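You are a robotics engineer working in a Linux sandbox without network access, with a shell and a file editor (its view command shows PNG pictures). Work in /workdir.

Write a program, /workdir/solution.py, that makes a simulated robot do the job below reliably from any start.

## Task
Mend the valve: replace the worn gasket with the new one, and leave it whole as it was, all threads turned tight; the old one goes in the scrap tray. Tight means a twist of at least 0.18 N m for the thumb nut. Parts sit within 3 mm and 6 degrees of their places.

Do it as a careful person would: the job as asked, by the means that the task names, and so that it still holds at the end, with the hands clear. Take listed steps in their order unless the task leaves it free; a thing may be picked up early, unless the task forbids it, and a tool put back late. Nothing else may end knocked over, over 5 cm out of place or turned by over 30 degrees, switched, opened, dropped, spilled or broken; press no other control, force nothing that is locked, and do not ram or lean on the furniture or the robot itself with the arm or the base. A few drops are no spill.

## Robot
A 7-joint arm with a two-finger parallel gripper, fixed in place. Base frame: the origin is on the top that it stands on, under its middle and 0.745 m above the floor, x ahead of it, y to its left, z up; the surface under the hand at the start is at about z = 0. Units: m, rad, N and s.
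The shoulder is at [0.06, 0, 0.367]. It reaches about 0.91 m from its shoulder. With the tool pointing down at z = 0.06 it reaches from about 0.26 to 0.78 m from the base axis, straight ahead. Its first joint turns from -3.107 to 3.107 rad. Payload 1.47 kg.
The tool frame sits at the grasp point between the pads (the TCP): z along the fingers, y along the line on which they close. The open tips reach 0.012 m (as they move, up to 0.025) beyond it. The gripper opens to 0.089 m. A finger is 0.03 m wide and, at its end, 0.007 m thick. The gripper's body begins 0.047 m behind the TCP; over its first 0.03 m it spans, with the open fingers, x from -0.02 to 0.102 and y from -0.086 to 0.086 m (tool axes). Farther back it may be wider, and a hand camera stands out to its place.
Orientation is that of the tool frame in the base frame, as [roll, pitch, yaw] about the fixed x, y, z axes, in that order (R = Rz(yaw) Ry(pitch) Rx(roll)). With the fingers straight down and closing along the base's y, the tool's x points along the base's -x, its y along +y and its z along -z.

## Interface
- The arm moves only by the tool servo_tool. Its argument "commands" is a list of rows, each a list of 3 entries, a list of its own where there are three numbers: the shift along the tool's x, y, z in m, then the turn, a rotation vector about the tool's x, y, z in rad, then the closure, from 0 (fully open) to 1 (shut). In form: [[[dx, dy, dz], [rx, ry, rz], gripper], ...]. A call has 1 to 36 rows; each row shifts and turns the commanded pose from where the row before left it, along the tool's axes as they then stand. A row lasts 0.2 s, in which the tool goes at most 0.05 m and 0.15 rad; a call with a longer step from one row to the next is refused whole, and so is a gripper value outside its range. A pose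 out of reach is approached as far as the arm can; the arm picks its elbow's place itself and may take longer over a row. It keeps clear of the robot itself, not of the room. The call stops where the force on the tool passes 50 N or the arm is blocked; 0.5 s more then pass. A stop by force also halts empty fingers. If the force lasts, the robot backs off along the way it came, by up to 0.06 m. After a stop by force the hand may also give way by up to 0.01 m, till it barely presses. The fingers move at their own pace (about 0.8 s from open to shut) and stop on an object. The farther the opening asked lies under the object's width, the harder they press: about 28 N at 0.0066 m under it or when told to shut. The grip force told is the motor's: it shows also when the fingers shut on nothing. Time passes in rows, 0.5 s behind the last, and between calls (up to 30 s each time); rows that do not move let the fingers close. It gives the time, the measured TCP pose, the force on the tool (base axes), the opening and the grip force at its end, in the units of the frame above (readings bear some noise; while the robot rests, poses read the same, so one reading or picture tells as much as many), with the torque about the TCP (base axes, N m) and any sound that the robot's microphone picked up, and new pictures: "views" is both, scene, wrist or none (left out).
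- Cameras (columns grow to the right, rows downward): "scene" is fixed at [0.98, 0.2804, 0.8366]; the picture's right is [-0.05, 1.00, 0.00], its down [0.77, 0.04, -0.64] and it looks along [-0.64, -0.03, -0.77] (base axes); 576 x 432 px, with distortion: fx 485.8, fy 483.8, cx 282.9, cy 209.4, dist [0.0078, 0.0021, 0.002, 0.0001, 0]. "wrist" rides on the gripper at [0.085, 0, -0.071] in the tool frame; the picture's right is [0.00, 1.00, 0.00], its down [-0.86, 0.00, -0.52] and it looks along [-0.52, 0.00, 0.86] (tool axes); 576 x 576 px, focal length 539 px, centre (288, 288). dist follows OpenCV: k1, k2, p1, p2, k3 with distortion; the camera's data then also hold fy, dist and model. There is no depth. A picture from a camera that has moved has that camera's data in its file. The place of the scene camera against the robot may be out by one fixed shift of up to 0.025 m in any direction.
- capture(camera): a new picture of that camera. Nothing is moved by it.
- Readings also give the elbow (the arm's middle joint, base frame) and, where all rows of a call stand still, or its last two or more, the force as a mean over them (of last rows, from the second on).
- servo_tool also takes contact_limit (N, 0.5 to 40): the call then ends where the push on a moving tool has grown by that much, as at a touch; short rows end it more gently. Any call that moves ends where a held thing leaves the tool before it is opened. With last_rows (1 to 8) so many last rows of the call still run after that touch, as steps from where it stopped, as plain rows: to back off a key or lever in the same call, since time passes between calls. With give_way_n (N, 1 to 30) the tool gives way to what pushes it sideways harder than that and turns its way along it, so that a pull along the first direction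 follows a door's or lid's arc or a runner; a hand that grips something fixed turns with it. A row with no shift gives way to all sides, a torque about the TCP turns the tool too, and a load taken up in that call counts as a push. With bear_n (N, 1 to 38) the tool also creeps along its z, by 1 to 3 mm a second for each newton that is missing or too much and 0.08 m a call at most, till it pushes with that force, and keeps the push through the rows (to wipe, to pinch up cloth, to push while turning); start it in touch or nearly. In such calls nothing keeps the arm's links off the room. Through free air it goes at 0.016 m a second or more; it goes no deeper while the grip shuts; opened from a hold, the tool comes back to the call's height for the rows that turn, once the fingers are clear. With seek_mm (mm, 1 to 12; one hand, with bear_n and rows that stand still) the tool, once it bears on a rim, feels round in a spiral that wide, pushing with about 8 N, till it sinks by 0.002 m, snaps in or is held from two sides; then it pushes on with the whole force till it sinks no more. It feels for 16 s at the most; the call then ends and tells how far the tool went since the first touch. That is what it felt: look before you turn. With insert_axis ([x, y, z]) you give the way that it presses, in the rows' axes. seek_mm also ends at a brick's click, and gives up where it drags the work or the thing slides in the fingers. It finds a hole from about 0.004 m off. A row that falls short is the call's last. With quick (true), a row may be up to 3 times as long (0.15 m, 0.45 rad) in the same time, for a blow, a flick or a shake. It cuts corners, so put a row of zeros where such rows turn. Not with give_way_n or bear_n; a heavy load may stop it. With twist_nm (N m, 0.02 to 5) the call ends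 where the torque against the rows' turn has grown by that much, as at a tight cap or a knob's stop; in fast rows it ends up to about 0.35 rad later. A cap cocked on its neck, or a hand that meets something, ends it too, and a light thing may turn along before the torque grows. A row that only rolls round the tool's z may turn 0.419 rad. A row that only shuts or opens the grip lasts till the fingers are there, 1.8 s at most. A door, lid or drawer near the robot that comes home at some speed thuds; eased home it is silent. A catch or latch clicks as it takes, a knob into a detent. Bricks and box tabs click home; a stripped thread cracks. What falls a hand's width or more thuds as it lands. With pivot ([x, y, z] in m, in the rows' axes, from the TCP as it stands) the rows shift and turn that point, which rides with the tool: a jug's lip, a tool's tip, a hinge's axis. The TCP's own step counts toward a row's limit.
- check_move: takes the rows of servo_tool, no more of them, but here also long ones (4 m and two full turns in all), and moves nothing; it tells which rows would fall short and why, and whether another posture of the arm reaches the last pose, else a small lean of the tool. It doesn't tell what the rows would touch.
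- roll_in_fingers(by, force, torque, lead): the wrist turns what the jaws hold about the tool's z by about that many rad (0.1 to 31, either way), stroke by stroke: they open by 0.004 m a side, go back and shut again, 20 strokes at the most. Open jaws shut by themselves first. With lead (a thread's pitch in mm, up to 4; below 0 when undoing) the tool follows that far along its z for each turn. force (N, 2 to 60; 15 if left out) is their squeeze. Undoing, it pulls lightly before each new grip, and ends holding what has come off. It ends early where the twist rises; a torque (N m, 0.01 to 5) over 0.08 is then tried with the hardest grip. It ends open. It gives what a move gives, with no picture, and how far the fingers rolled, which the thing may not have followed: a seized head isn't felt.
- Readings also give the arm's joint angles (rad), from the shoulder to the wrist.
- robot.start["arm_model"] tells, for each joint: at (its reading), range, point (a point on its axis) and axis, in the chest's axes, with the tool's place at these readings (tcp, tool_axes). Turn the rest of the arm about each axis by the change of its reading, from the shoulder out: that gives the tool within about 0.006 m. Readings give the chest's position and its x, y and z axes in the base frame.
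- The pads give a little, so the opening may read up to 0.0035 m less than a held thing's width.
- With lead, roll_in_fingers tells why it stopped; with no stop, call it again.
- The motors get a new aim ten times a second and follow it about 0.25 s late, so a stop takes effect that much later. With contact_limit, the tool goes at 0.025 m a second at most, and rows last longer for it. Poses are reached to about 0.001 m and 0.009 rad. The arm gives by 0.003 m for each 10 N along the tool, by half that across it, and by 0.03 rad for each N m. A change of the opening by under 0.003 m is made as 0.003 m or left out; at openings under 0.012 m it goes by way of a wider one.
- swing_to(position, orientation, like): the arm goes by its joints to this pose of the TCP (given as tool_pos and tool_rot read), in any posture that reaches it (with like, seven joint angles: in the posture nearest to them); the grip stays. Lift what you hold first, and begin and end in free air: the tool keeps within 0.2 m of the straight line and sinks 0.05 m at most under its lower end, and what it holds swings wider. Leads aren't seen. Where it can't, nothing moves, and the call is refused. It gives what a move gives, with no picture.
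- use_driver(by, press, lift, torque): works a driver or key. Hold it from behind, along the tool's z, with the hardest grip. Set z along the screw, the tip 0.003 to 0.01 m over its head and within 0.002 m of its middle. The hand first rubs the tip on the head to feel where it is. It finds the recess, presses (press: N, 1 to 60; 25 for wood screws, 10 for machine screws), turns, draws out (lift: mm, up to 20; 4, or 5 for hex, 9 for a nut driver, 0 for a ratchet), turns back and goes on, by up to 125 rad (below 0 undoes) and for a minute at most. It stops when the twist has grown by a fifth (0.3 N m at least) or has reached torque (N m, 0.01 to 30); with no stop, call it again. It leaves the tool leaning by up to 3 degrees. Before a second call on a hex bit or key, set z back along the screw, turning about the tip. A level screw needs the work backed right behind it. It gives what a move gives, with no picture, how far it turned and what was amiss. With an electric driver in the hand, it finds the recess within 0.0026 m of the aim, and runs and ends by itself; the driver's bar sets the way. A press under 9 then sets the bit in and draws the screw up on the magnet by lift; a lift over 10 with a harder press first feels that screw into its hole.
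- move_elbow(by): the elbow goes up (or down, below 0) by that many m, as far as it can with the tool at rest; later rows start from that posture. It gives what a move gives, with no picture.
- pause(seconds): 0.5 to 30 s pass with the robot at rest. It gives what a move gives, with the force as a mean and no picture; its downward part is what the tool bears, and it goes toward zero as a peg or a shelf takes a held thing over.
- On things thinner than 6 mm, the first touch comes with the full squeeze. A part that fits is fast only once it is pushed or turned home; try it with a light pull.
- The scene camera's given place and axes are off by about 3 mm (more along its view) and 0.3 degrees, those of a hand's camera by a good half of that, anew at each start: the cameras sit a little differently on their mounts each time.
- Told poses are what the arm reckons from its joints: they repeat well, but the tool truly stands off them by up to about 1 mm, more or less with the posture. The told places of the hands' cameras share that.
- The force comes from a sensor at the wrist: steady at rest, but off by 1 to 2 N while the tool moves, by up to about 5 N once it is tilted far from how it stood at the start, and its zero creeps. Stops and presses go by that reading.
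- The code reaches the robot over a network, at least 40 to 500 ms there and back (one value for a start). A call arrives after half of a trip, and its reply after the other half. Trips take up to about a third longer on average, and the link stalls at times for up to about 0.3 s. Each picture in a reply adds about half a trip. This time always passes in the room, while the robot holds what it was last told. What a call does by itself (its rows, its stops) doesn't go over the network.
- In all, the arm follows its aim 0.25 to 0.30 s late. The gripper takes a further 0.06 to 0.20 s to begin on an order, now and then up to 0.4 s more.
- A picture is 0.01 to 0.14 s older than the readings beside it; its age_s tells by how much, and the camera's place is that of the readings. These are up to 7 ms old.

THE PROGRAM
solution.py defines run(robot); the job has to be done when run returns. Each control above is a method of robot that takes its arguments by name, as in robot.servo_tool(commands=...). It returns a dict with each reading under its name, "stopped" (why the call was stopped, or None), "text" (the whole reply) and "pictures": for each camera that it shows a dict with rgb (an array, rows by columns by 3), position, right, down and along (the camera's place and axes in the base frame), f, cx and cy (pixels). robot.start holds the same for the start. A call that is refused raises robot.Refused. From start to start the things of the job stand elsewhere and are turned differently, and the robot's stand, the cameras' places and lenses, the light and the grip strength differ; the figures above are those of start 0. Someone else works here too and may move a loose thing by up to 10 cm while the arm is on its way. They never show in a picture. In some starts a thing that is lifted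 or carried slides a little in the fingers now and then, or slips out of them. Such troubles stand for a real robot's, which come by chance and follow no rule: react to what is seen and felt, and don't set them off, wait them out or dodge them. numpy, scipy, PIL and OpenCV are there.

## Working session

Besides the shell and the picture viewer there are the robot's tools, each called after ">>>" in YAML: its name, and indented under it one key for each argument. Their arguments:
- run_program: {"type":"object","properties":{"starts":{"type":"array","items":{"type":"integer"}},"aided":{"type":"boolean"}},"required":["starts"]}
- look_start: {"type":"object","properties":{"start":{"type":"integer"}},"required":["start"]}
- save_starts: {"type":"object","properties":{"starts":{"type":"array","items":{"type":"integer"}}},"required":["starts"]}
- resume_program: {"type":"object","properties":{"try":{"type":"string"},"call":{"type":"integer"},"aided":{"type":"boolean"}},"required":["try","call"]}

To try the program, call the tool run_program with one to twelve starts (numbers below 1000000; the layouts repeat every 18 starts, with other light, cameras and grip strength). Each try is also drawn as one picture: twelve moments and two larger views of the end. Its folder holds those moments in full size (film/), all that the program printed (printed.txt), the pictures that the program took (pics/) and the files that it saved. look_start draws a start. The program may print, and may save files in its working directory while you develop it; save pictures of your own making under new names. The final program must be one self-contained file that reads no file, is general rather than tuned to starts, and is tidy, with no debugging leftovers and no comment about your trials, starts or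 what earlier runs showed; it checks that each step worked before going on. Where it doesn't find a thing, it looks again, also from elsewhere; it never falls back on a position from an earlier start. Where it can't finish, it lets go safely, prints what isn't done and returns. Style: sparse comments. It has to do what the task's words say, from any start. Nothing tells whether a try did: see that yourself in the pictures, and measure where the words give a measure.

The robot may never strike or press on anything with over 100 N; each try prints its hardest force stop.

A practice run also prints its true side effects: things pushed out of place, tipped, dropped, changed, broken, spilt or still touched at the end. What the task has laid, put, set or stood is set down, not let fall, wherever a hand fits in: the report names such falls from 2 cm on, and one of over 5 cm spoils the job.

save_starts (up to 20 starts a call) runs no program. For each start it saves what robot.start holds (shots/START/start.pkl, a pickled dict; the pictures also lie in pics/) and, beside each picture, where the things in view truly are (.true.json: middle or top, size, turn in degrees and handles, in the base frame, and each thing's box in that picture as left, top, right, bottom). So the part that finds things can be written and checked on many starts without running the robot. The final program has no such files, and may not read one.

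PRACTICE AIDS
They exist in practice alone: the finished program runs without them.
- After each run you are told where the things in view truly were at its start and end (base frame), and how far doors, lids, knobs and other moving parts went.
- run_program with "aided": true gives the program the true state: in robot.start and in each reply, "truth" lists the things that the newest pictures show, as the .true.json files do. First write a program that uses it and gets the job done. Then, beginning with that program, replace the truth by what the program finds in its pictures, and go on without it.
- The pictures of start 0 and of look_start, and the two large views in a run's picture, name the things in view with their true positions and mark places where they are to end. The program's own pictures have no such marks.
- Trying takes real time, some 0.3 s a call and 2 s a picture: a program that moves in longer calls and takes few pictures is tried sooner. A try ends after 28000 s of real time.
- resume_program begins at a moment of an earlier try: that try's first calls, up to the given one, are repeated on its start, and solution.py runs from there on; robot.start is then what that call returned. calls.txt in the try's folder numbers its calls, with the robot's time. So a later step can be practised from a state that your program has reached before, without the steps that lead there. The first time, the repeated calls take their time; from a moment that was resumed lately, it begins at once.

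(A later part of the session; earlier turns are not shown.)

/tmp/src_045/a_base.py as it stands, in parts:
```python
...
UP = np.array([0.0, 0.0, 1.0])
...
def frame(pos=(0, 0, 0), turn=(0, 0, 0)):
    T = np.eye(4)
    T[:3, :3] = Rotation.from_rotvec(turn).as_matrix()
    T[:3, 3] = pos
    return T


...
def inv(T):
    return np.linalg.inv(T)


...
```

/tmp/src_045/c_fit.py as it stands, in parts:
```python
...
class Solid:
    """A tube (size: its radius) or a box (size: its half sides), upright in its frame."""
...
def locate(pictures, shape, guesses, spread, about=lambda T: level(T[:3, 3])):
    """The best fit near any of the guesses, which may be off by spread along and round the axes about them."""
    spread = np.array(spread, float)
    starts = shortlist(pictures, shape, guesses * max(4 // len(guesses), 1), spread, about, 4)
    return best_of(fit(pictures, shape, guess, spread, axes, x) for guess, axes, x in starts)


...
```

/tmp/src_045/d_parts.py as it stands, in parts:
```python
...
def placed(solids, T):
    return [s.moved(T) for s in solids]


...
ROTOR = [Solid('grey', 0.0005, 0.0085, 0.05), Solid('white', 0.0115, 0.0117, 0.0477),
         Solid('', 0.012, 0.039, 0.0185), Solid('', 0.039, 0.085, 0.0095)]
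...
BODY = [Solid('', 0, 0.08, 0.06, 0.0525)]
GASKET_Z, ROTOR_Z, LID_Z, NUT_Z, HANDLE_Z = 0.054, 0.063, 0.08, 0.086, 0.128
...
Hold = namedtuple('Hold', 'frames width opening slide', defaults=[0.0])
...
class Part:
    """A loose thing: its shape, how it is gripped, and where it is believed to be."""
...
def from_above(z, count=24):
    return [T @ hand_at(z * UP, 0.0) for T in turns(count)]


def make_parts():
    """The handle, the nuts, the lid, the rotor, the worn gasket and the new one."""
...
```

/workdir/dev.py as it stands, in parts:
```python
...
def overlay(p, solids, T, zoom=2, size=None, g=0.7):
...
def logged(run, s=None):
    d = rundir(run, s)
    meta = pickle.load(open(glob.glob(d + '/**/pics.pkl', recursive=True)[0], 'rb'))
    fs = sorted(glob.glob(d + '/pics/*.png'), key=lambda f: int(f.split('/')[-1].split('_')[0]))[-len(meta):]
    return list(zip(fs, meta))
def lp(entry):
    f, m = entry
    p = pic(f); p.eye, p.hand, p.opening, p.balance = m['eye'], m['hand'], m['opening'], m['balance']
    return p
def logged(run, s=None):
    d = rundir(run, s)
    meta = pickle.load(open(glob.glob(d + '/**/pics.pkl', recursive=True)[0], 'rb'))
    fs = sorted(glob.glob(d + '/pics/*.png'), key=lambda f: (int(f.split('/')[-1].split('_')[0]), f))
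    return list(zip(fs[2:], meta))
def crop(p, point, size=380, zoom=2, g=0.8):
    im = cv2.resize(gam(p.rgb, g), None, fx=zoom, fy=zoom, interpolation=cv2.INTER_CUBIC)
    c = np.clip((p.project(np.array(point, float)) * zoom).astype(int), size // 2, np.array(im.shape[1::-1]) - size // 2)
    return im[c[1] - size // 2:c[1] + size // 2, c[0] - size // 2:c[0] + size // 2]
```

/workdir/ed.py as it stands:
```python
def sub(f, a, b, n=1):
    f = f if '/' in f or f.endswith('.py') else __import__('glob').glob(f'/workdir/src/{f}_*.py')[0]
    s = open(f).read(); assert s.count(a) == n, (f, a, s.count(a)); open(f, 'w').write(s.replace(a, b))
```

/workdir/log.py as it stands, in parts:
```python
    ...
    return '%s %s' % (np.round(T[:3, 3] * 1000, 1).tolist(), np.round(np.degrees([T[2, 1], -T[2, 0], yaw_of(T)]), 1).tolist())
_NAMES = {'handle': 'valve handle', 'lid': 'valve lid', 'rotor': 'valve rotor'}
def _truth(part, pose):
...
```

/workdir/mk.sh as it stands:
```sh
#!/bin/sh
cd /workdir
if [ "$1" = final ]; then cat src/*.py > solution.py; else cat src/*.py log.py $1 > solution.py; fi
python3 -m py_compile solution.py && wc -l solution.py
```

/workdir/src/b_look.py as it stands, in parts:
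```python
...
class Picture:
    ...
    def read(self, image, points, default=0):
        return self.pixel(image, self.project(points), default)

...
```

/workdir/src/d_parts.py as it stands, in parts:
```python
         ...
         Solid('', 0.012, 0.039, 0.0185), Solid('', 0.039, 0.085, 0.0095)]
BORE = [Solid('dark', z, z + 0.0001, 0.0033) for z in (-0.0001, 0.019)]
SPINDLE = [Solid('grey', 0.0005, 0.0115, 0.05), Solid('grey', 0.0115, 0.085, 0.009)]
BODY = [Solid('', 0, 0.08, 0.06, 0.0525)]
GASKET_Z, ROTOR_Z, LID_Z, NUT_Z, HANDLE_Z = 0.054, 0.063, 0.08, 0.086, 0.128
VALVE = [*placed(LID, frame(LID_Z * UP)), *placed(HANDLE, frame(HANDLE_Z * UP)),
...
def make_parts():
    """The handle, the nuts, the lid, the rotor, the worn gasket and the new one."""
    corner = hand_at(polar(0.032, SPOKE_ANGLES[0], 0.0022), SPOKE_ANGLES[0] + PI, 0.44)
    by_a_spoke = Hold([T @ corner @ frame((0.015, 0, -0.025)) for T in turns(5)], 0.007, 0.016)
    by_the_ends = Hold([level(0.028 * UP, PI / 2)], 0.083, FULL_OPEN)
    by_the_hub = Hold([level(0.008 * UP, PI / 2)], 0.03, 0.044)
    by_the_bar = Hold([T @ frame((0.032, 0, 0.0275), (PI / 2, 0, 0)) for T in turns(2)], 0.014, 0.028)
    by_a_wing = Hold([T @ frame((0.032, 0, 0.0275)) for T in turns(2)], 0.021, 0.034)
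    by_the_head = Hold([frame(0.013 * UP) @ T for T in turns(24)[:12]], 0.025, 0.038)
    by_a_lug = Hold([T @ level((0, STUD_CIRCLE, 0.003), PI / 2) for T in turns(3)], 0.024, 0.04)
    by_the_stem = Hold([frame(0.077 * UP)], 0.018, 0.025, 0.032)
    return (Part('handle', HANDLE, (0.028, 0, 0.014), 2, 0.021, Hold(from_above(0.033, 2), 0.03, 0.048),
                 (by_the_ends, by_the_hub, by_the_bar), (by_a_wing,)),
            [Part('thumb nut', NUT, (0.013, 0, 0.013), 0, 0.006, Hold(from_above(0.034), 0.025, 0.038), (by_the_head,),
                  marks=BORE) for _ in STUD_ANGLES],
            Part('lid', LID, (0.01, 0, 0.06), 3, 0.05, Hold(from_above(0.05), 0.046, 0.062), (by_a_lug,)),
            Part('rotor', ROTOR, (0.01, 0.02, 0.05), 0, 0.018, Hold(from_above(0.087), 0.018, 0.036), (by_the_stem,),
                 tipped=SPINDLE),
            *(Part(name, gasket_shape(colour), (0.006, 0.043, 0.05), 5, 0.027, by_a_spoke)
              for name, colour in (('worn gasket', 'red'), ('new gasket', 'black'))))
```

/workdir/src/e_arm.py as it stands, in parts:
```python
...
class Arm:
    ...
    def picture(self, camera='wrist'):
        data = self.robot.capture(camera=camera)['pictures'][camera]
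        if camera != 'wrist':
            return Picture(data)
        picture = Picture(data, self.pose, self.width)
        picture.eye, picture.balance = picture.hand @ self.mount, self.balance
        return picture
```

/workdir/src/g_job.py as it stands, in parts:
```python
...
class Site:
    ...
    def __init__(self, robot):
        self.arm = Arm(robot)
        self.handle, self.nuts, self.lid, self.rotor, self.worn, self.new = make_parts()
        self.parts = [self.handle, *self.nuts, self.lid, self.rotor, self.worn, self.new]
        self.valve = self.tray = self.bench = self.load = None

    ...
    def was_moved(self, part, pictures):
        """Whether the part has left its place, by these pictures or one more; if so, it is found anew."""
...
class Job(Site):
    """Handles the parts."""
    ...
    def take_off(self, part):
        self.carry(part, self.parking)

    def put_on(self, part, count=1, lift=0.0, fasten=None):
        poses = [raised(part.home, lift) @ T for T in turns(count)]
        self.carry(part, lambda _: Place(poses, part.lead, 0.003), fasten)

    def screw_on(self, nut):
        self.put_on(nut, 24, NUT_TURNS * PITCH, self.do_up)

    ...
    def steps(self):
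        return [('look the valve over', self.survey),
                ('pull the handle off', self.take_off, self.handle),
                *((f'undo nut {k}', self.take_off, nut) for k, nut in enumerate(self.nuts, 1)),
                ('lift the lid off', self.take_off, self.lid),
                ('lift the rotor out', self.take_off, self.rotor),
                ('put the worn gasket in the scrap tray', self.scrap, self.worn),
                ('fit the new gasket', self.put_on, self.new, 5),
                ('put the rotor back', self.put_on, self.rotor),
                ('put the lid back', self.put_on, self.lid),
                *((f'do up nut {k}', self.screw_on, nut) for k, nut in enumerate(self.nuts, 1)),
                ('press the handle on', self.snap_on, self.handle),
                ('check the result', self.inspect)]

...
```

```bash
cd /workdir; cat > /tmp/t50.py <<'EOF'
import os; os.chdir('/workdir'); import sys; sys.path.append('/workdir')
exec(open('dev.py').read())
for s in (91, 99):
    L = logged(47, s); last = None
    for k, (f, m) in enumerate(L):
        d = {t['name']: t for t in (m.get('truth') or [])}
        if 'thrust washer' in d:
            w = d['thrust washer']
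            v = (w['centre'], w['tilt'], d.get('valve rotor', {}).get('centre'), d.get('valve rotor', {}).get('tilt'), d.get('valve spring', {}).get('centre'))
            if last is None or max(abs(a - b) for a, b in zip(v[0], last[0])) > 0.02: print(s, k, m['n'], v, w.get('size'), d.get('valve spring', {}).get('size'))
            last = v
EOF
python3 /tmp/t50.py; grep -E "CYCLE|found|turned|INJ" runs/047_start91/log.txt | cut -c1-200 | sed -n 4,22p;  grep -E "CYCLE|found|turned|INJ" runs/047_start99/log.txt | cut -c1-200 | sed -n 2,22p
```

```text
91 39 188 ([0.223, 0.342, 0.097], 0, [0.223, 0.342, 0.106], 0, [0.223, 0.341, 0.084]) [0.034, 0.034, 0.006] [0.031, 0.029, 0.02]
91 71 278 ([0.393, 0.352, 0.046], 0, [0.393, 0.353, 0.055], 0, [0.393, 0.352, 0.033]) [0.034, 0.034, 0.006] [0.031, 0.029, 0.02]
91 76 296 ([0.223, 0.341, 0.124], 0, [0.223, 0.342, 0.132], 0, [0.223, 0.341, 0.111]) [0.034, 0.034, 0.006] [0.031, 0.029, 0.02]
91 77 301 ([0.223, 0.342, 0.097], 0, [0.223, 0.343, 0.106], 0, [0.223, 0.341, 0.084]) [0.034, 0.034, 0.006] [0.031, 0.029, 0.02]
91 96 352 ([0.452, 0.321, 0.003], 180, [0.438, 0.35, 0.027], 118, [0.443, 0.34, 0.019]) [0.034, 0.034, 0.006] [0.031, 0.029, 0.02]
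99 40 191 ([0.273, -0.152, 0.097], 0, [0.272, -0.152, 0.106], 0, [0.273, -0.152, 0.084]) [0.034, 0.034, 0.006] [0.031, 0.029, 0.02]
99 56 234 ([0.238, -0.376, 0.015], 118, [0.26, -0.366, 0.027], 119, [0.249, -0.371, 0.019]) [0.034, 0.034, 0.006] [0.031, 0.029, 0.02]
99 71 285 ([0.259, -0.32, 0.034], 0, [0.26, -0.32, 0.043], 0, [0.262, -0.32, 0.021]) [0.034, 0.034, 0.006] [0.031, 0.029, 0.02]
99 80 315 ([0.233, -0.334, 0.003], 180, [0.211, -0.311, 0.028], 118, [0.221, -0.32, 0.02]) [0.034, 0.034, 0.006] [0.031, 0.029, 0.02]
99 120 434 ([0.282, -0.323, 0.003], 180, [0.196, -0.316, 0.043], 0, [0.198, -0.317, 0.021]) [0.034, 0.034, 0.006] [0.031, 0.029, 0.02]
202  603.5 CYCLE rotor 0
231  655.9   found #51 [0.32, 0.82] [223.0, 342.9, 63.4] [0.0, -0.0, 46.2] lean 0 | true [0.223, 0.343, 0.106] yaw 46.0 tilt 0 err [-0.0, -0.1, -0.1] dyaw 0.2
247  692.5 INJECTED at [222.6, 343.0, 176.6] [0.0, 0.0, -135.0]
259  711.8   found #62 [0.83] [222.6, 342.8, 63.3] [0.0, -0.0, 47.7] lean 0 | true [0.222, 0.343, 0.106] yaw 49.0 tilt 0 err [0.6, -0.2, -0.2] dyaw -1.3
283  762.9 CYCLE rotor 1
301  790.7 CYCLE rotor 2
317  825.2 INJECTED at [223.2, 343.0, 176.6] [0.3, 0.2, -11.9]
329  844.8   found #85 [0.82] [223.7, 343.0, 62.8] [0.0, -0.0, 45.5] lean 0 | true [0.223, 0.343, 0.106] yaw 45.0 tilt 0 err [0.7, 0.0, -0.7] dyaw 0.5
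347  884.9 INJECTED at [364.2, 356.3, 202.8] [-0.0, 0.2, -139.1]
405 1001.6   found #112 [0.16, 0.32, 0.27, 0.0] [421.7, 384.1, 45.9] [49.1, -13.5, 40.9] lean 117 | true [0.438, 0.35, 0.027] yaw 162.0 tilt 118 err [-0.1, 0.0, -0.6] dyaw -121.1
426 1066.5   turned [403.2, 352.6, 7.0] [7.3, -2.0, -154.6] lean 8 hand [ 0.77  0.48  0.09  0.98  0.    1.44 -0.  ]
436 1090.0   found #121 [0.82] [406.7, 351.9, 3.6] [4.5, 0.9, -154.5] lean 5 | true [0.405, 0.355, 0.046] yaw 77.0 tilt 4 err [-0.3, -0.3, -0.0] dyaw 128.5
436 1090.0 CYCLE worn gasket 0
452 1141.7 INJECTED at [86.6, 330.1, 147.6] [0.1, -24.4, -176.5]
465 1169.5   found #130 [0.01, 0.0] [82.5, 376.6, 0.0] [0.0, -0.0, 78.3] lean 0 | true [0.082, 0.377, 0.005] yaw 42.0 tilt 180 err [0.5, -0.4, -0.5] dyaw -35.7
493 1245.6   found #139 [0.51] [82.4, 374.8, 0.0] [0.0, -0.0, 79.8] lean 0 | true [0.082, 0.376, 0.005] yaw 44.0 tilt 180 err [0.4, -1.2, -0.5] dyaw 35.8
517 1311.2 CYCLE worn gasket 1
529 1329.4 INJECTED at [202.3, 363.9, 146.9] [-0.1, -24.3, 135.5]
543 1355.7   found #153 [0.34, 0.69] [218.0, 341.1, 70.3] [-6.6, 9.6, -21.9] lean 12 | true [0.219, 0.342, 0.075] yaw -58.0 tilt 168 err [-0.1, -0.7, -0.3] dyaw -35.9
188  583.3 CYCLE rotor 0
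201  615.7 INJECTED at [272.3, -152.1, 172.1] [0.0, -0.0, 0.0]
214  640.8   found #46 [0.82] [272.4, -152.1, 63.7] [0.0, -0.0, -43.9] lean 0 | true [0.272, -0.151, 0.106] yaw -45.0 tilt 0 err [0.4, -1.1, 0.2] dyaw 1.1
229  679.2 INJECTED at [266.2, -311.2, 202.9] [0.1, 0.0, -66.2]
261  746.1   found #56 [0.11, 0.35] [294.4, -349.5, 46.9] [50.5, -5.1, -58.8] lean 118 | true [0.26, -0.366, 0.027] yaw 81.0 tilt 119 err [0.4, 0.4, 0.2] dyaw -139.8
282  813.5   turned [262.5, -322.2, 9.0] [2.6, 2.0, 96.1] lean 3 hand [-1.05  0.37  0.08  1.05  0.    1.38 -0.  ]
298  859.5   found #71 [0.89] [259.9, -319.8, 0.0] [0.0, -0.0, 96.1] lean 0 | true [0.26, -0.32, 0.043] yaw -36.0 tilt 0 err [-0.1, 0.2, -0.5] dyaw 132.1
298  859.5 CYCLE rotor 1
310  889.4 INJECTED at [279.1, -222.3, 203.0] [-0.0, -0.1, 158.8]
410 1119.1   found #107 [0.26, 0.46, 0.25, 0.35, 0.36, 0.26, 0.39, 0.41] [185.5, -282.0, 47.7] [43.9, 25.1, 11.6] lean 118 | true [0.211, -0.311, 0.028] yaw 8.0 tilt 118 err [-0.7, 0.8, -0.4] dyaw 3.6
442 1210.1   found #120 [0.41, 0.27] [195.6, -316.2, 0.0] [0.0, -0.0, 50.7] lean 0 | true [0.196, -0.316, 0.043] yaw 137.0 tilt 0 err [-0.4, -0.2, -0.5] dyaw -86.3
468 1293.3 CYCLE rotor 2
494 1349.6 INJECTED at [261.6, -321.8, 99.5] [-0.2, -0.3, -164.6]
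507 1377.5   found #138 [0.79] [263.0, -322.7, 5.6] [4.6, -2.6, -60.0] lean 5 | true [0.258, -0.322, 0.048] yaw -3.0 tilt 6 err [1.1, -0.7, -0.0] dyaw -57.0
510 1385.5 CYCLE worn gasket 0
525 1426.2 INJECTED at [507.2, -170.3, 146.8] [0.1, -24.4, 114.8]
537 1454.7   found #149 [0.08, 0.0] [463.7, -193.9, 40.0] [0.0, -0.0, 8.8] lean 0 | true [0.464, -0.194, 0.045] yaw 9.0 tilt 0 err [-0.3, 0.1, -0.5] dyaw -0.2
558 1506.0 CYCLE worn gasket 1
570 1524.9 INJECTED at [608.5, -164.9, 147.0] [-0.1, -24.4, 140.2]
582 1551.8   found #164 [0.07, 0.0] [632.4, -228.3, 9.4] [-4.1, -10.9, 5.0] lean 12 | true [0.632, -0.228, 0.014] yaw -31.0 tilt 168 err [-0.5, -0.1, -0.2] dyaw -36.0
```

```bash
cd /workdir && awk '$1>=347 && $1<=405' runs/047_start91/log.txt | grep -v "    at " | cut -c1-200 | head -40; cat > /tmp/t51.py <<'EOF'
import os; os.chdir('/workdir'); import sys; sys.path.append('/workdir')
exec(open('dev.py').read())
ims = []
for s, ks, at in ((91, (96, 113, 114, 121), (0.44, 0.34, 0.02)), (91, (122, 123, 39, 77), None), (99, (80, 81, 120, 139), (0.24, -0.32, 0.02))):
    L = logged(47, s); r = []
    for k in ks:
        p = lp(L[k]); pt = at or ((0.43, 0.34, 0.02) if k > 100 else (0.223, 0.343, 0.09))
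        r.append(crop(p, pt, 340, 1.5 if p.eye[2, 3] < 0.35 else 2.2))
    ims.append(np.hstack(r))
cv2.imwrite('pics/m.png', np.vstack(ims)[..., ::-1])
EOF
python3 /tmp/t51.py
```

```text
347  884.9 INJECTED at [364.2, 356.3, 202.8] [-0.0, 0.2, -139.1]
347  884.9 RAISE LOST it slipped out of the fingers
347  884.9    seen scene [('new gasket', [0.381, 0.471, 0.005], -51.0, 0), ('valve rotor', [0.438, 0.35, 0.027], 162.0, 118), ('valve spring', [0.443, 0.34, 0.019], 97.0, 120), ('thrust washer', [0.45
347  884.9    seen wrist [('new gasket', [0.381, 0.471, 0.005], -51.0, 0), ('valve rotor', [0.438, 0.35, 0.027], 162.0, 118), ('valve spring', [0.443, 0.34, 0.019], 97.0, 120), ('thrust washer', [0.45
349  888.1 FIND rotor
352  892.2     make_out 1 q 0.73 ('[219.9, 385.7, 147.7] [-2.4, -57.2, -71.0]', 'lean 90', 'bottom 97.8') # [96]
352  892.2   EXAMINE rotor [219.9, 385.7, 147.7] [-2.4, -57.2, -71.0] lean 90 | true [0.438, 0.35, 0.027] yaw 162.0 tilt 118 err [-230.2, 76.4, 121.1] dyaw 127.0
359  905.5     make_out 3 q 0.36 ('[227.2, 378.1, 133.0] [27.2, 39.0, -61.2]', 'lean 124', 'bottom 77.9') # [97, 98, 99]
359  905.5   examined False
359  905.5     make_out 1 q 0.46 ('[367.5, 548.2, 12.8] [29.5, 12.2, 147.9]', 'lean 34', 'bottom -14.6') # [96]
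359  905.5   EXAMINE rotor [367.5, 548.2, 12.8] [29.5, 12.2, 147.9] lean 34 | true [0.438, 0.35, 0.027] yaw 162.0 tilt 118 err [-66.5, 221.6, 21.1] dyaw -14.1
366  922.4     make_out 3 q 0.00 False # [100, 101, 102]
366  922.4   examined False
366  922.4     make_out 1 q 0.47 ('[223.0, 253.4, 50.8] [24.4, -51.8, -68.6]', 'lean 88', 'bottom 0.9') # [96]
366  922.4   EXAMINE rotor [223.0, 253.4, 50.8] [24.4, -51.8, -68.6] lean 88 | true [0.438, 0.35, 0.027] yaw 162.0 tilt 118 err [-245.9, -67.4, 25.3] dyaw 129.4
375  938.4     make_out 3 q 0.22 ('[205.7, 243.8, 41.1] [-47.2, -16.2, 2.8]', 'lean 61', 'bottom -2.2') # [103, 104, 105]
375  938.4   examined False
375  938.4     make_out 1 q 0.56 ('[295.6, 643.7, 25.7] [43.6, 6.4, 81.0]', 'lean 50', 'bottom -12.4') # [96]
375  938.4   EXAMINE rotor [295.6, 643.7, 25.7] [43.6, 6.4, 81.0] lean 50 | true [0.438, 0.35, 0.027] yaw 162.0 tilt 118 err [-109.7, 293.3, 25.9] dyaw -81.0
384  955.5     make_out 3 q 0.00 False # [106, 107, 108]
384  955.5   examined False
384  955.5     make_out 1 q 0.60 ('[298.4, 312.7, 28.2] [20.2, -53.6, -68.1]', 'lean 87', 'bottom -21.7') # [96]
384  955.5   EXAMINE rotor [298.4, 312.7, 28.2] [20.2, -53.6, -68.1] lean 87 | true [0.438, 0.35, 0.027] yaw 162.0 tilt 118 err [-168.3, -6.0, 3.1] dyaw 129.9
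395  974.9     make_out 3 q 0.00 False # [109, 110, 111]
395  974.9   examined False
398  984.1     make_out 1 q 0.36 ('[455.9, 495.6, 39.1] [-43.0, -2.9, 54.6]', 'lean 49', 'bottom 1.9') # [112]
398  984.1     make_out 1 q 0.87 ('[420.4, 383.4, 42.9] [-39.1, -32.3, 165.9]', 'lean 118', 'bottom -5.3') # [112]
398  984.1   EXAMINE rotor [420.4, 383.4, 42.9] [-39.1, -32.3, 165.9] lean 118 | true [0.438, 0.35, 0.027] yaw 162.0 tilt 118 err [-1.4, -0.6, -3.8] dyaw 3.9
405 1001.6     make_out 3 q 0.80 ('[421.7, 384.1, 45.9] [-44.0, 25.7, -124.3]', 'lean 117', 'bottom -2.5') # [113, 114, 115]
405 1001.6   examined True
405 1001.6   found #112 [0.16, 0.32, 0.27, 0.0] [421.7, 384.1, 45.9] [49.1, -13.5, 40.9] lean 117 | true [0.438, 0.35, 0.027] yaw 162.0 tilt 118 err [-0.1, 0.0, -0.6] dyaw -121.1
```

View /workdir/pics/m.png

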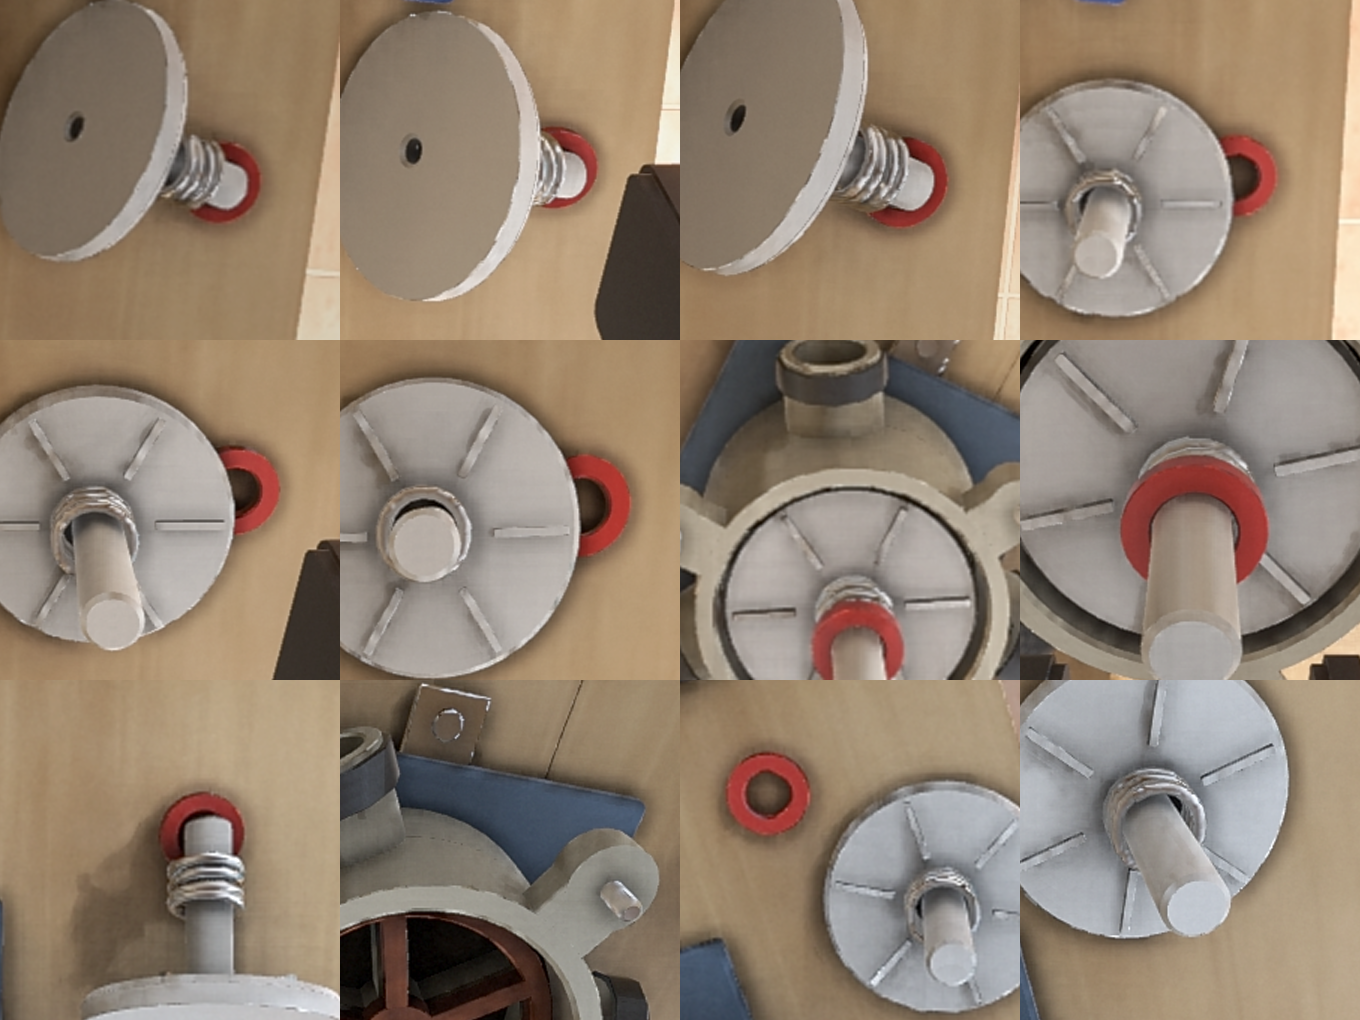

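```bash
cd /workdir && cat > /tmp/e50.py <<'EOF'
import sys; sys.path.append('/workdir')
from ed import sub
sub('d', "BORE = [", "WASHER = [Solid('red', 0, 0.006, 0.017, 0.0098)]\nBORE = [")
sub('d', "GASKET_Z, ROTOR_Z, LID_Z, NUT_Z, HANDLE_Z = 0.054, 0.063, 0.08, 0.086, 0.128", "GASKET_Z, ROTOR_Z, WASHER_Z, LID_Z, NUT_Z, HANDLE_Z = 0.054, 0.063, 0.094, 0.08, 0.086, 0.128")
sub('d', '"""The handle, the nuts, the lid, the rotor, the worn gasket and the new one."""', '"""The handle, the nuts, the lid, the washer, the rotor, the worn gasket and the new one."""')
sub('d', """            Part('rotor', ROTOR""", """            Part('washer', WASHER, (0.004, 0.0098, 0.017), 0, 0.056, Hold(from_above(0.027), 0.034, 0.048)),
            Part('rotor', ROTOR""")
sub('g', "self.handle, self.nuts, self.lid, self.rotor, self.worn, self.new = make_parts()", "self.handle, self.nuts, self.lid, self.washer, self.rotor, self.worn, self.new = make_parts()")
sub('g', """    def screw_on(self, nut):""", """    def check_on(self, washer):
        \"\"\"The washer and its spring ride on the rotor's stem, but the washer slides off if the rotor falls over.\"\"\"
        washer.pose = washer.home = self.rotor.pose @ frame((WASHER_Z - ROTOR_Z) * UP)
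        if self.was_moved(washer, [self.arm.picture()]):
            self.put_on(washer, 24)

    def screw_on(self, nut):""")
sub('g', """                ('put the lid back',""", """                ('see that the washer is on', self.check_on, self.washer),
                ('put the lid back',""")
sub('log.py', "'rotor': 'valve rotor'}", "'rotor': 'valve rotor', 'washer': 'thrust washer'}")
EOF
python3 /tmp/e50.py; cat > /tmp/t52.py <<'EOF'
import os; os.chdir('/workdir'); import sys; sys.path.append('/workdir')
exec(open('dev.py').read())
ims = []
for run in (42, 45):
    for d in sorted(glob.glob(f'runs/{run:03d}_start*')):
        s = int(d.split('start')[1]); L = logged(run, s)
        f, m = [(f, m) for f, m in L if any(x[0] == 'rotor' for x in m.get('matches', []))][-1]
        name, a, (q, pose), valve = [x for x in m['matches'] if x[0] == 'rotor'][-1]
        p = lp((f, m)); guess = pose @ frame((WASHER_Z - ROTOR_Z) * UP)
        r = locate([p], lambda T: WASHER + placed(BODY, inv(T) @ valve), [guess], (0.002, 0.002, 0.001, 0, 0, 0.05))
        print(run, s, 'rotor %.2f washer %.2f' % (q, r.quality), np.round((r.pose - guess)[:3, 3] * 1000, 1))
        ims.append(overlay(p, WASHER, r.pose, 1.5, 240))
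cv2.imwrite('pics/m.png', np.vstack([np.hstack(ims[k:k + 5]) for k in range(0, 20, 5)])[..., ::-1])
EOF
python3 /tmp/t52.py
```

```text
42 48 rotor 0.85 washer 0.62 [-0.6  0.1 -1.1]
42 73 rotor 0.84 washer 0.64 [-0.2  0.  -1.5]
42 74 rotor 0.85 washer 0.63 [-0.2 -0.7 -1.8]
42 75 rotor 0.86 washer 0.70 [-0.5 -1.7 -1.3]
42 76 rotor 0.85 washer 0.66 [-0.1 -0.9 -1.4]
42 77 rotor 0.85 washer 0.68 [-0.7  0.2 -1.2]
42 78 rotor 0.83 washer 0.64 [-1.1 -0.2 -1.1]
42 79 rotor 0.86 washer 0.66 [-1.2 -1.  -1.2]
42 80 rotor 0.84 washer 0.65 [-0.3  0.1 -1.2]
42 81 rotor 0.86 washer 0.64 [-0.5  0.3 -1.3]
45 82 rotor 0.84 washer 0.69 [-1.1 -0.6 -1.5]
45 83 rotor 0.85 washer 0.64 [-1.4  0.7 -0.9]
45 84 rotor 0.86 washer 0.64 [-0.6 -1.7 -1.8]
45 85 rotor 0.84 washer 0.69 [-0.6 -1.5 -1.4]
45 86 rotor 0.85 washer 0.63 [ 0.3  0.1 -1.4]
45 87 rotor 0.86 washer 0.69 [-1.4 -0.  -1.1]
45 88 rotor 0.83 washer 0.61 [-0.1 -0.1 -1.3]
45 89 rotor 0.86 washer 0.63 [ 0.4 -0.8 -1. ]
45 90 rotor 0.86 washer 0.67 [ 0.   0.4 -1.3]
45 95 rotor 0.84 washer 0.66 [ 0.1  0.1 -1.2]
```

View /workdir/pics/m.png

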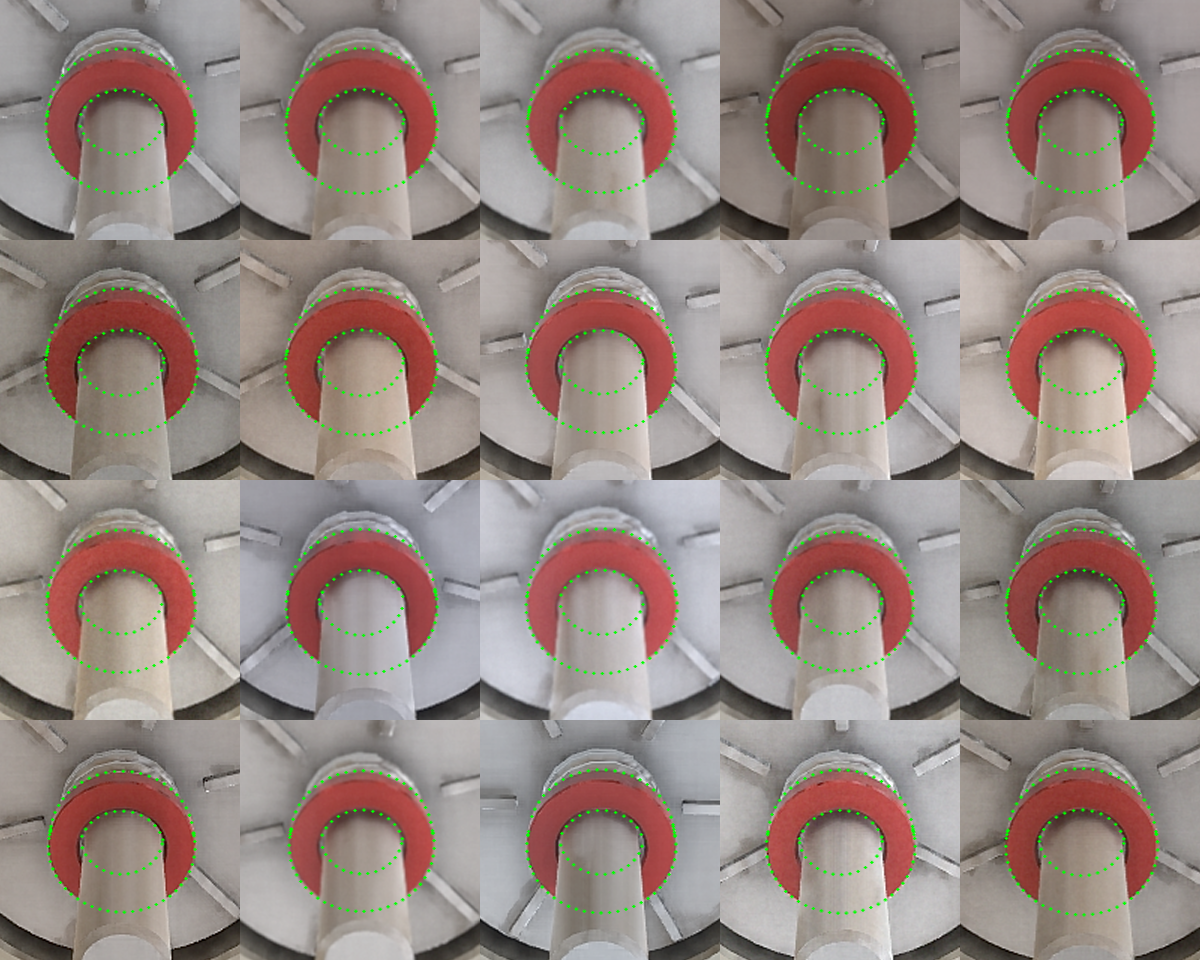

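```bash
cd /workdir && python3 - <<'EOF'
import sys; sys.path.append('/workdir')
from ed import sub
sub('d', "Solid('red', 0, 0.006, 0.017, 0.0098)", "Solid('red', 0, 0.006, 0.0169, 0.0102)")
sub('d', "(0.004, 0.0098, 0.017)", "(0.004, 0.01, 0.017)")
EOF
cat > wash.py <<'EOF'

_steps0 = Job.steps
def _off(job):
    w = job.washer
    w.pose = w.home = job.rotor.pose @ frame((WASHER_Z - ROTOR_Z) * UP)
    job.take_off(w); w.habit = None
def _steps(job):
    S = _steps0(job)
    k = [s[0] for s in S].index('see that the washer is on')
    return S[:k] + [('off', _off, job), S[k], ('off', _off, job)] + S[k:]
Job.steps = _steps
EOF
./mk.sh wash.py
```

```text
1721 solution.py
```

>>> run_program:
  starts: [100,101,105,113]
  aided: true

```text
start 100: the program ran to its end; ended at 1408 s after 582 calls; force stops 0; side effects: none; picture: runs/048_start100/film.png
truly, at the start (base frame, m): new gasket middle [0.493, 0.435, 0.005], turned -135.0 degrees; valve rotor middle [0.294, 0.343, 0.106], turned 45.0 degrees; valve lid middle [0.284, 0.353, 0.1], turned 45.0 degrees; thumb nut middle [0.24, 0.397, 0.095], turned 45.0 degrees; thumb nut middle [0.274, 0.269, 0.096], turned 45.0 degrees; thumb nut middle [0.367, 0.363, 0.096], turned 45.0 degrees; valve handle middle [0.294, 0.343, 0.145], turned 45.0 degrees; valve scrap top [0.506, 0.647, 0.004], turned 45.0 degrees; leaflet middle [0.139, 0.608, 0.133], turned 46.0 degrees
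truly, at the end (base frame, m): valve rotor middle [0.293, 0.343, 0.106], turned 44.0 degrees; valve lid middle [0.284, 0.352, 0.1], turned 45.0 degrees; thumb nut middle [0.24, 0.397, 0.096], turned 170.0 degrees; thumb nut middle [0.274, 0.269, 0.096], turned 122.0 degrees; thumb nut middle [0.367, 0.363, 0.096], turned 130.0 degrees; valve handle middle [0.293, 0.343, 0.145], turned 45.0 degrees; worn gasket middle [0.507, 0.649, 0.009], turned 142.0 degrees; valve scrap top [0.506, 0.648, 0.004], turned 45.0 degrees; leaflet middle [0.139, 0.608, 0.133], turned 46.0 degrees
582 1408.1 END cpu 39 {'FIND': 3, 'UNTWIST': 1}

start 101: the program ran to its end; ended at 1636 s after 599 calls; force stops 0; side effects: none; picture: runs/048_start101/film.png
truly, at the start (base frame, m): new gasket middle [0.699, -0.102, 0.005], turned 40.0 degrees; valve lid middle [0.5, -0.101, 0.1], turned 0.0 degrees; thumb nut middle [0.5, -0.039, 0.095], turned 0.0 degrees; thumb nut middle [0.434, -0.153, 0.096], turned 0.0 degrees; thumb nut middle [0.566, -0.153, 0.096], turned 0.0 degrees; valve handle middle [0.5, -0.115, 0.145], turned 0.0 degrees; valve scrap top [0.865, -0.05, 0.004], turned 0.0 degrees; leaflet middle [0.399, 0.108, 0.133], turned -2.0 degrees
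truly, at the end (base frame, m): valve lid middle [0.5, -0.102, 0.1], turned 0.0 degrees; thumb nut middle [0.5, -0.039, 0.096], turned -25.0 degrees; thumb nut middle [0.434, -0.153, 0.096], turned 124.0 degrees; thumb nut middle [0.566, -0.153, 0.096], turned 149.0 degrees; valve handle middle [0.5, -0.116, 0.145], turned 0.0 degrees; worn gasket middle [0.866, -0.048, 0.009], turned 80.0 degrees; valve scrap top [0.865, -0.05, 0.004], turned 0.0 degrees; leaflet middle [0.399, 0.108, 0.133], turned -2.0 degrees
597 1635.5 END cpu 39 {'FIND': 3, 'UNTWIST': 1, 'slipped': 1}

start 105: the program ran to its end; ended at 1406 s after 575 calls; force stops 0; side effects: none; picture: runs/048_start105/film.png
truly, at the start (base frame, m): new gasket middle [0.687, -0.006, 0.005], turned -159.0 degrees; valve lid middle [0.5, 0.099, 0.1], turned 0.0 degrees; thumb nut middle [0.5, 0.161, 0.095], turned 0.0 degrees; thumb nut middle [0.434, 0.047, 0.096], turned 0.0 degrees; thumb nut middle [0.566, 0.047, 0.096], turned 0.0 degrees; valve handle middle [0.5, 0.085, 0.145], turned 0.0 degrees; valve scrap top [0.865, 0.15, 0.004], turned 0.0 degrees; leaflet middle [0.632, 0.429, 0.133], turned 6.0 degrees
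truly, at the end (base frame, m): valve rotor middle [0.5, 0.086, 0.106], turned 0.0 degrees; valve lid middle [0.501, 0.099, 0.1], turned 0.0 degrees; thumb nut middle [0.5, 0.161, 0.096], turned 129.0 degrees; thumb nut middle [0.434, 0.047, 0.096], turned 77.0 degrees; thumb nut middle [0.566, 0.047, 0.096], turned -54.0 degrees; valve handle middle [0.5, 0.086, 0.145], turned 0.0 degrees; worn gasket middle [0.864, 0.152, 0.009], turned 100.0 degrees; valve scrap top [0.865, 0.15, 0.004], turned 0.0 degrees
575 1405.8 END cpu 38 {'FIND': 3, 'UNTWIST': 1}

start 113: the program ran to its end; ended at 2099 s after 762 calls; force stops 0; side effects: none; picture: runs/048_start113/film.png
truly, at the start (base frame, m): new gasket middle [0.383, -0.334, 0.005], turned 57.0 degrees; valve rotor middle [0.237, -0.187, 0.106], turned -45.0 degrees; valve lid middle [0.247, -0.178, 0.1], turned -45.0 degrees; thumb nut middle [0.291, -0.134, 0.095], turned -45.0 degrees; thumb nut middle [0.163, -0.168, 0.096], turned -45.0 degrees; thumb nut middle [0.257, -0.261, 0.096], turned -45.0 degrees; valve handle middle [0.237, -0.187, 0.145], turned -45.0 degrees; valve scrap top [0.541, -0.4, 0.004], turned -45.0 degrees; scrap tray middle [0.541, -0.4, 0.011], turned -45.0 degrees
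truly, at the end (base frame, m): valve rotor middle [0.238, -0.188, 0.106], turned -46.0 degrees; valve lid middle [0.247, -0.178, 0.1], turned -45.0 degrees; thumb nut middle [0.291, -0.134, 0.096], turned 30.0 degrees; thumb nut middle [0.163, -0.168, 0.096], turned 99.0 degrees; thumb nut middle [0.257, -0.261, 0.096], turned 0.0 degrees; valve handle middle [0.238, -0.188, 0.145], turned -45.0 degrees; worn gasket middle [0.541, -0.4, 0.009], turned 48.0 degrees; valve scrap top [0.541, -0.4, 0.004], turned -45.0 degrees
758 2099.2 END cpu 116 {'FIND': 8, 'UNTWIST': 5, 'BLOCKED': 1, 'CRAMPED': 1, 'slipped': 2, 'TURNOVER': 4}
```

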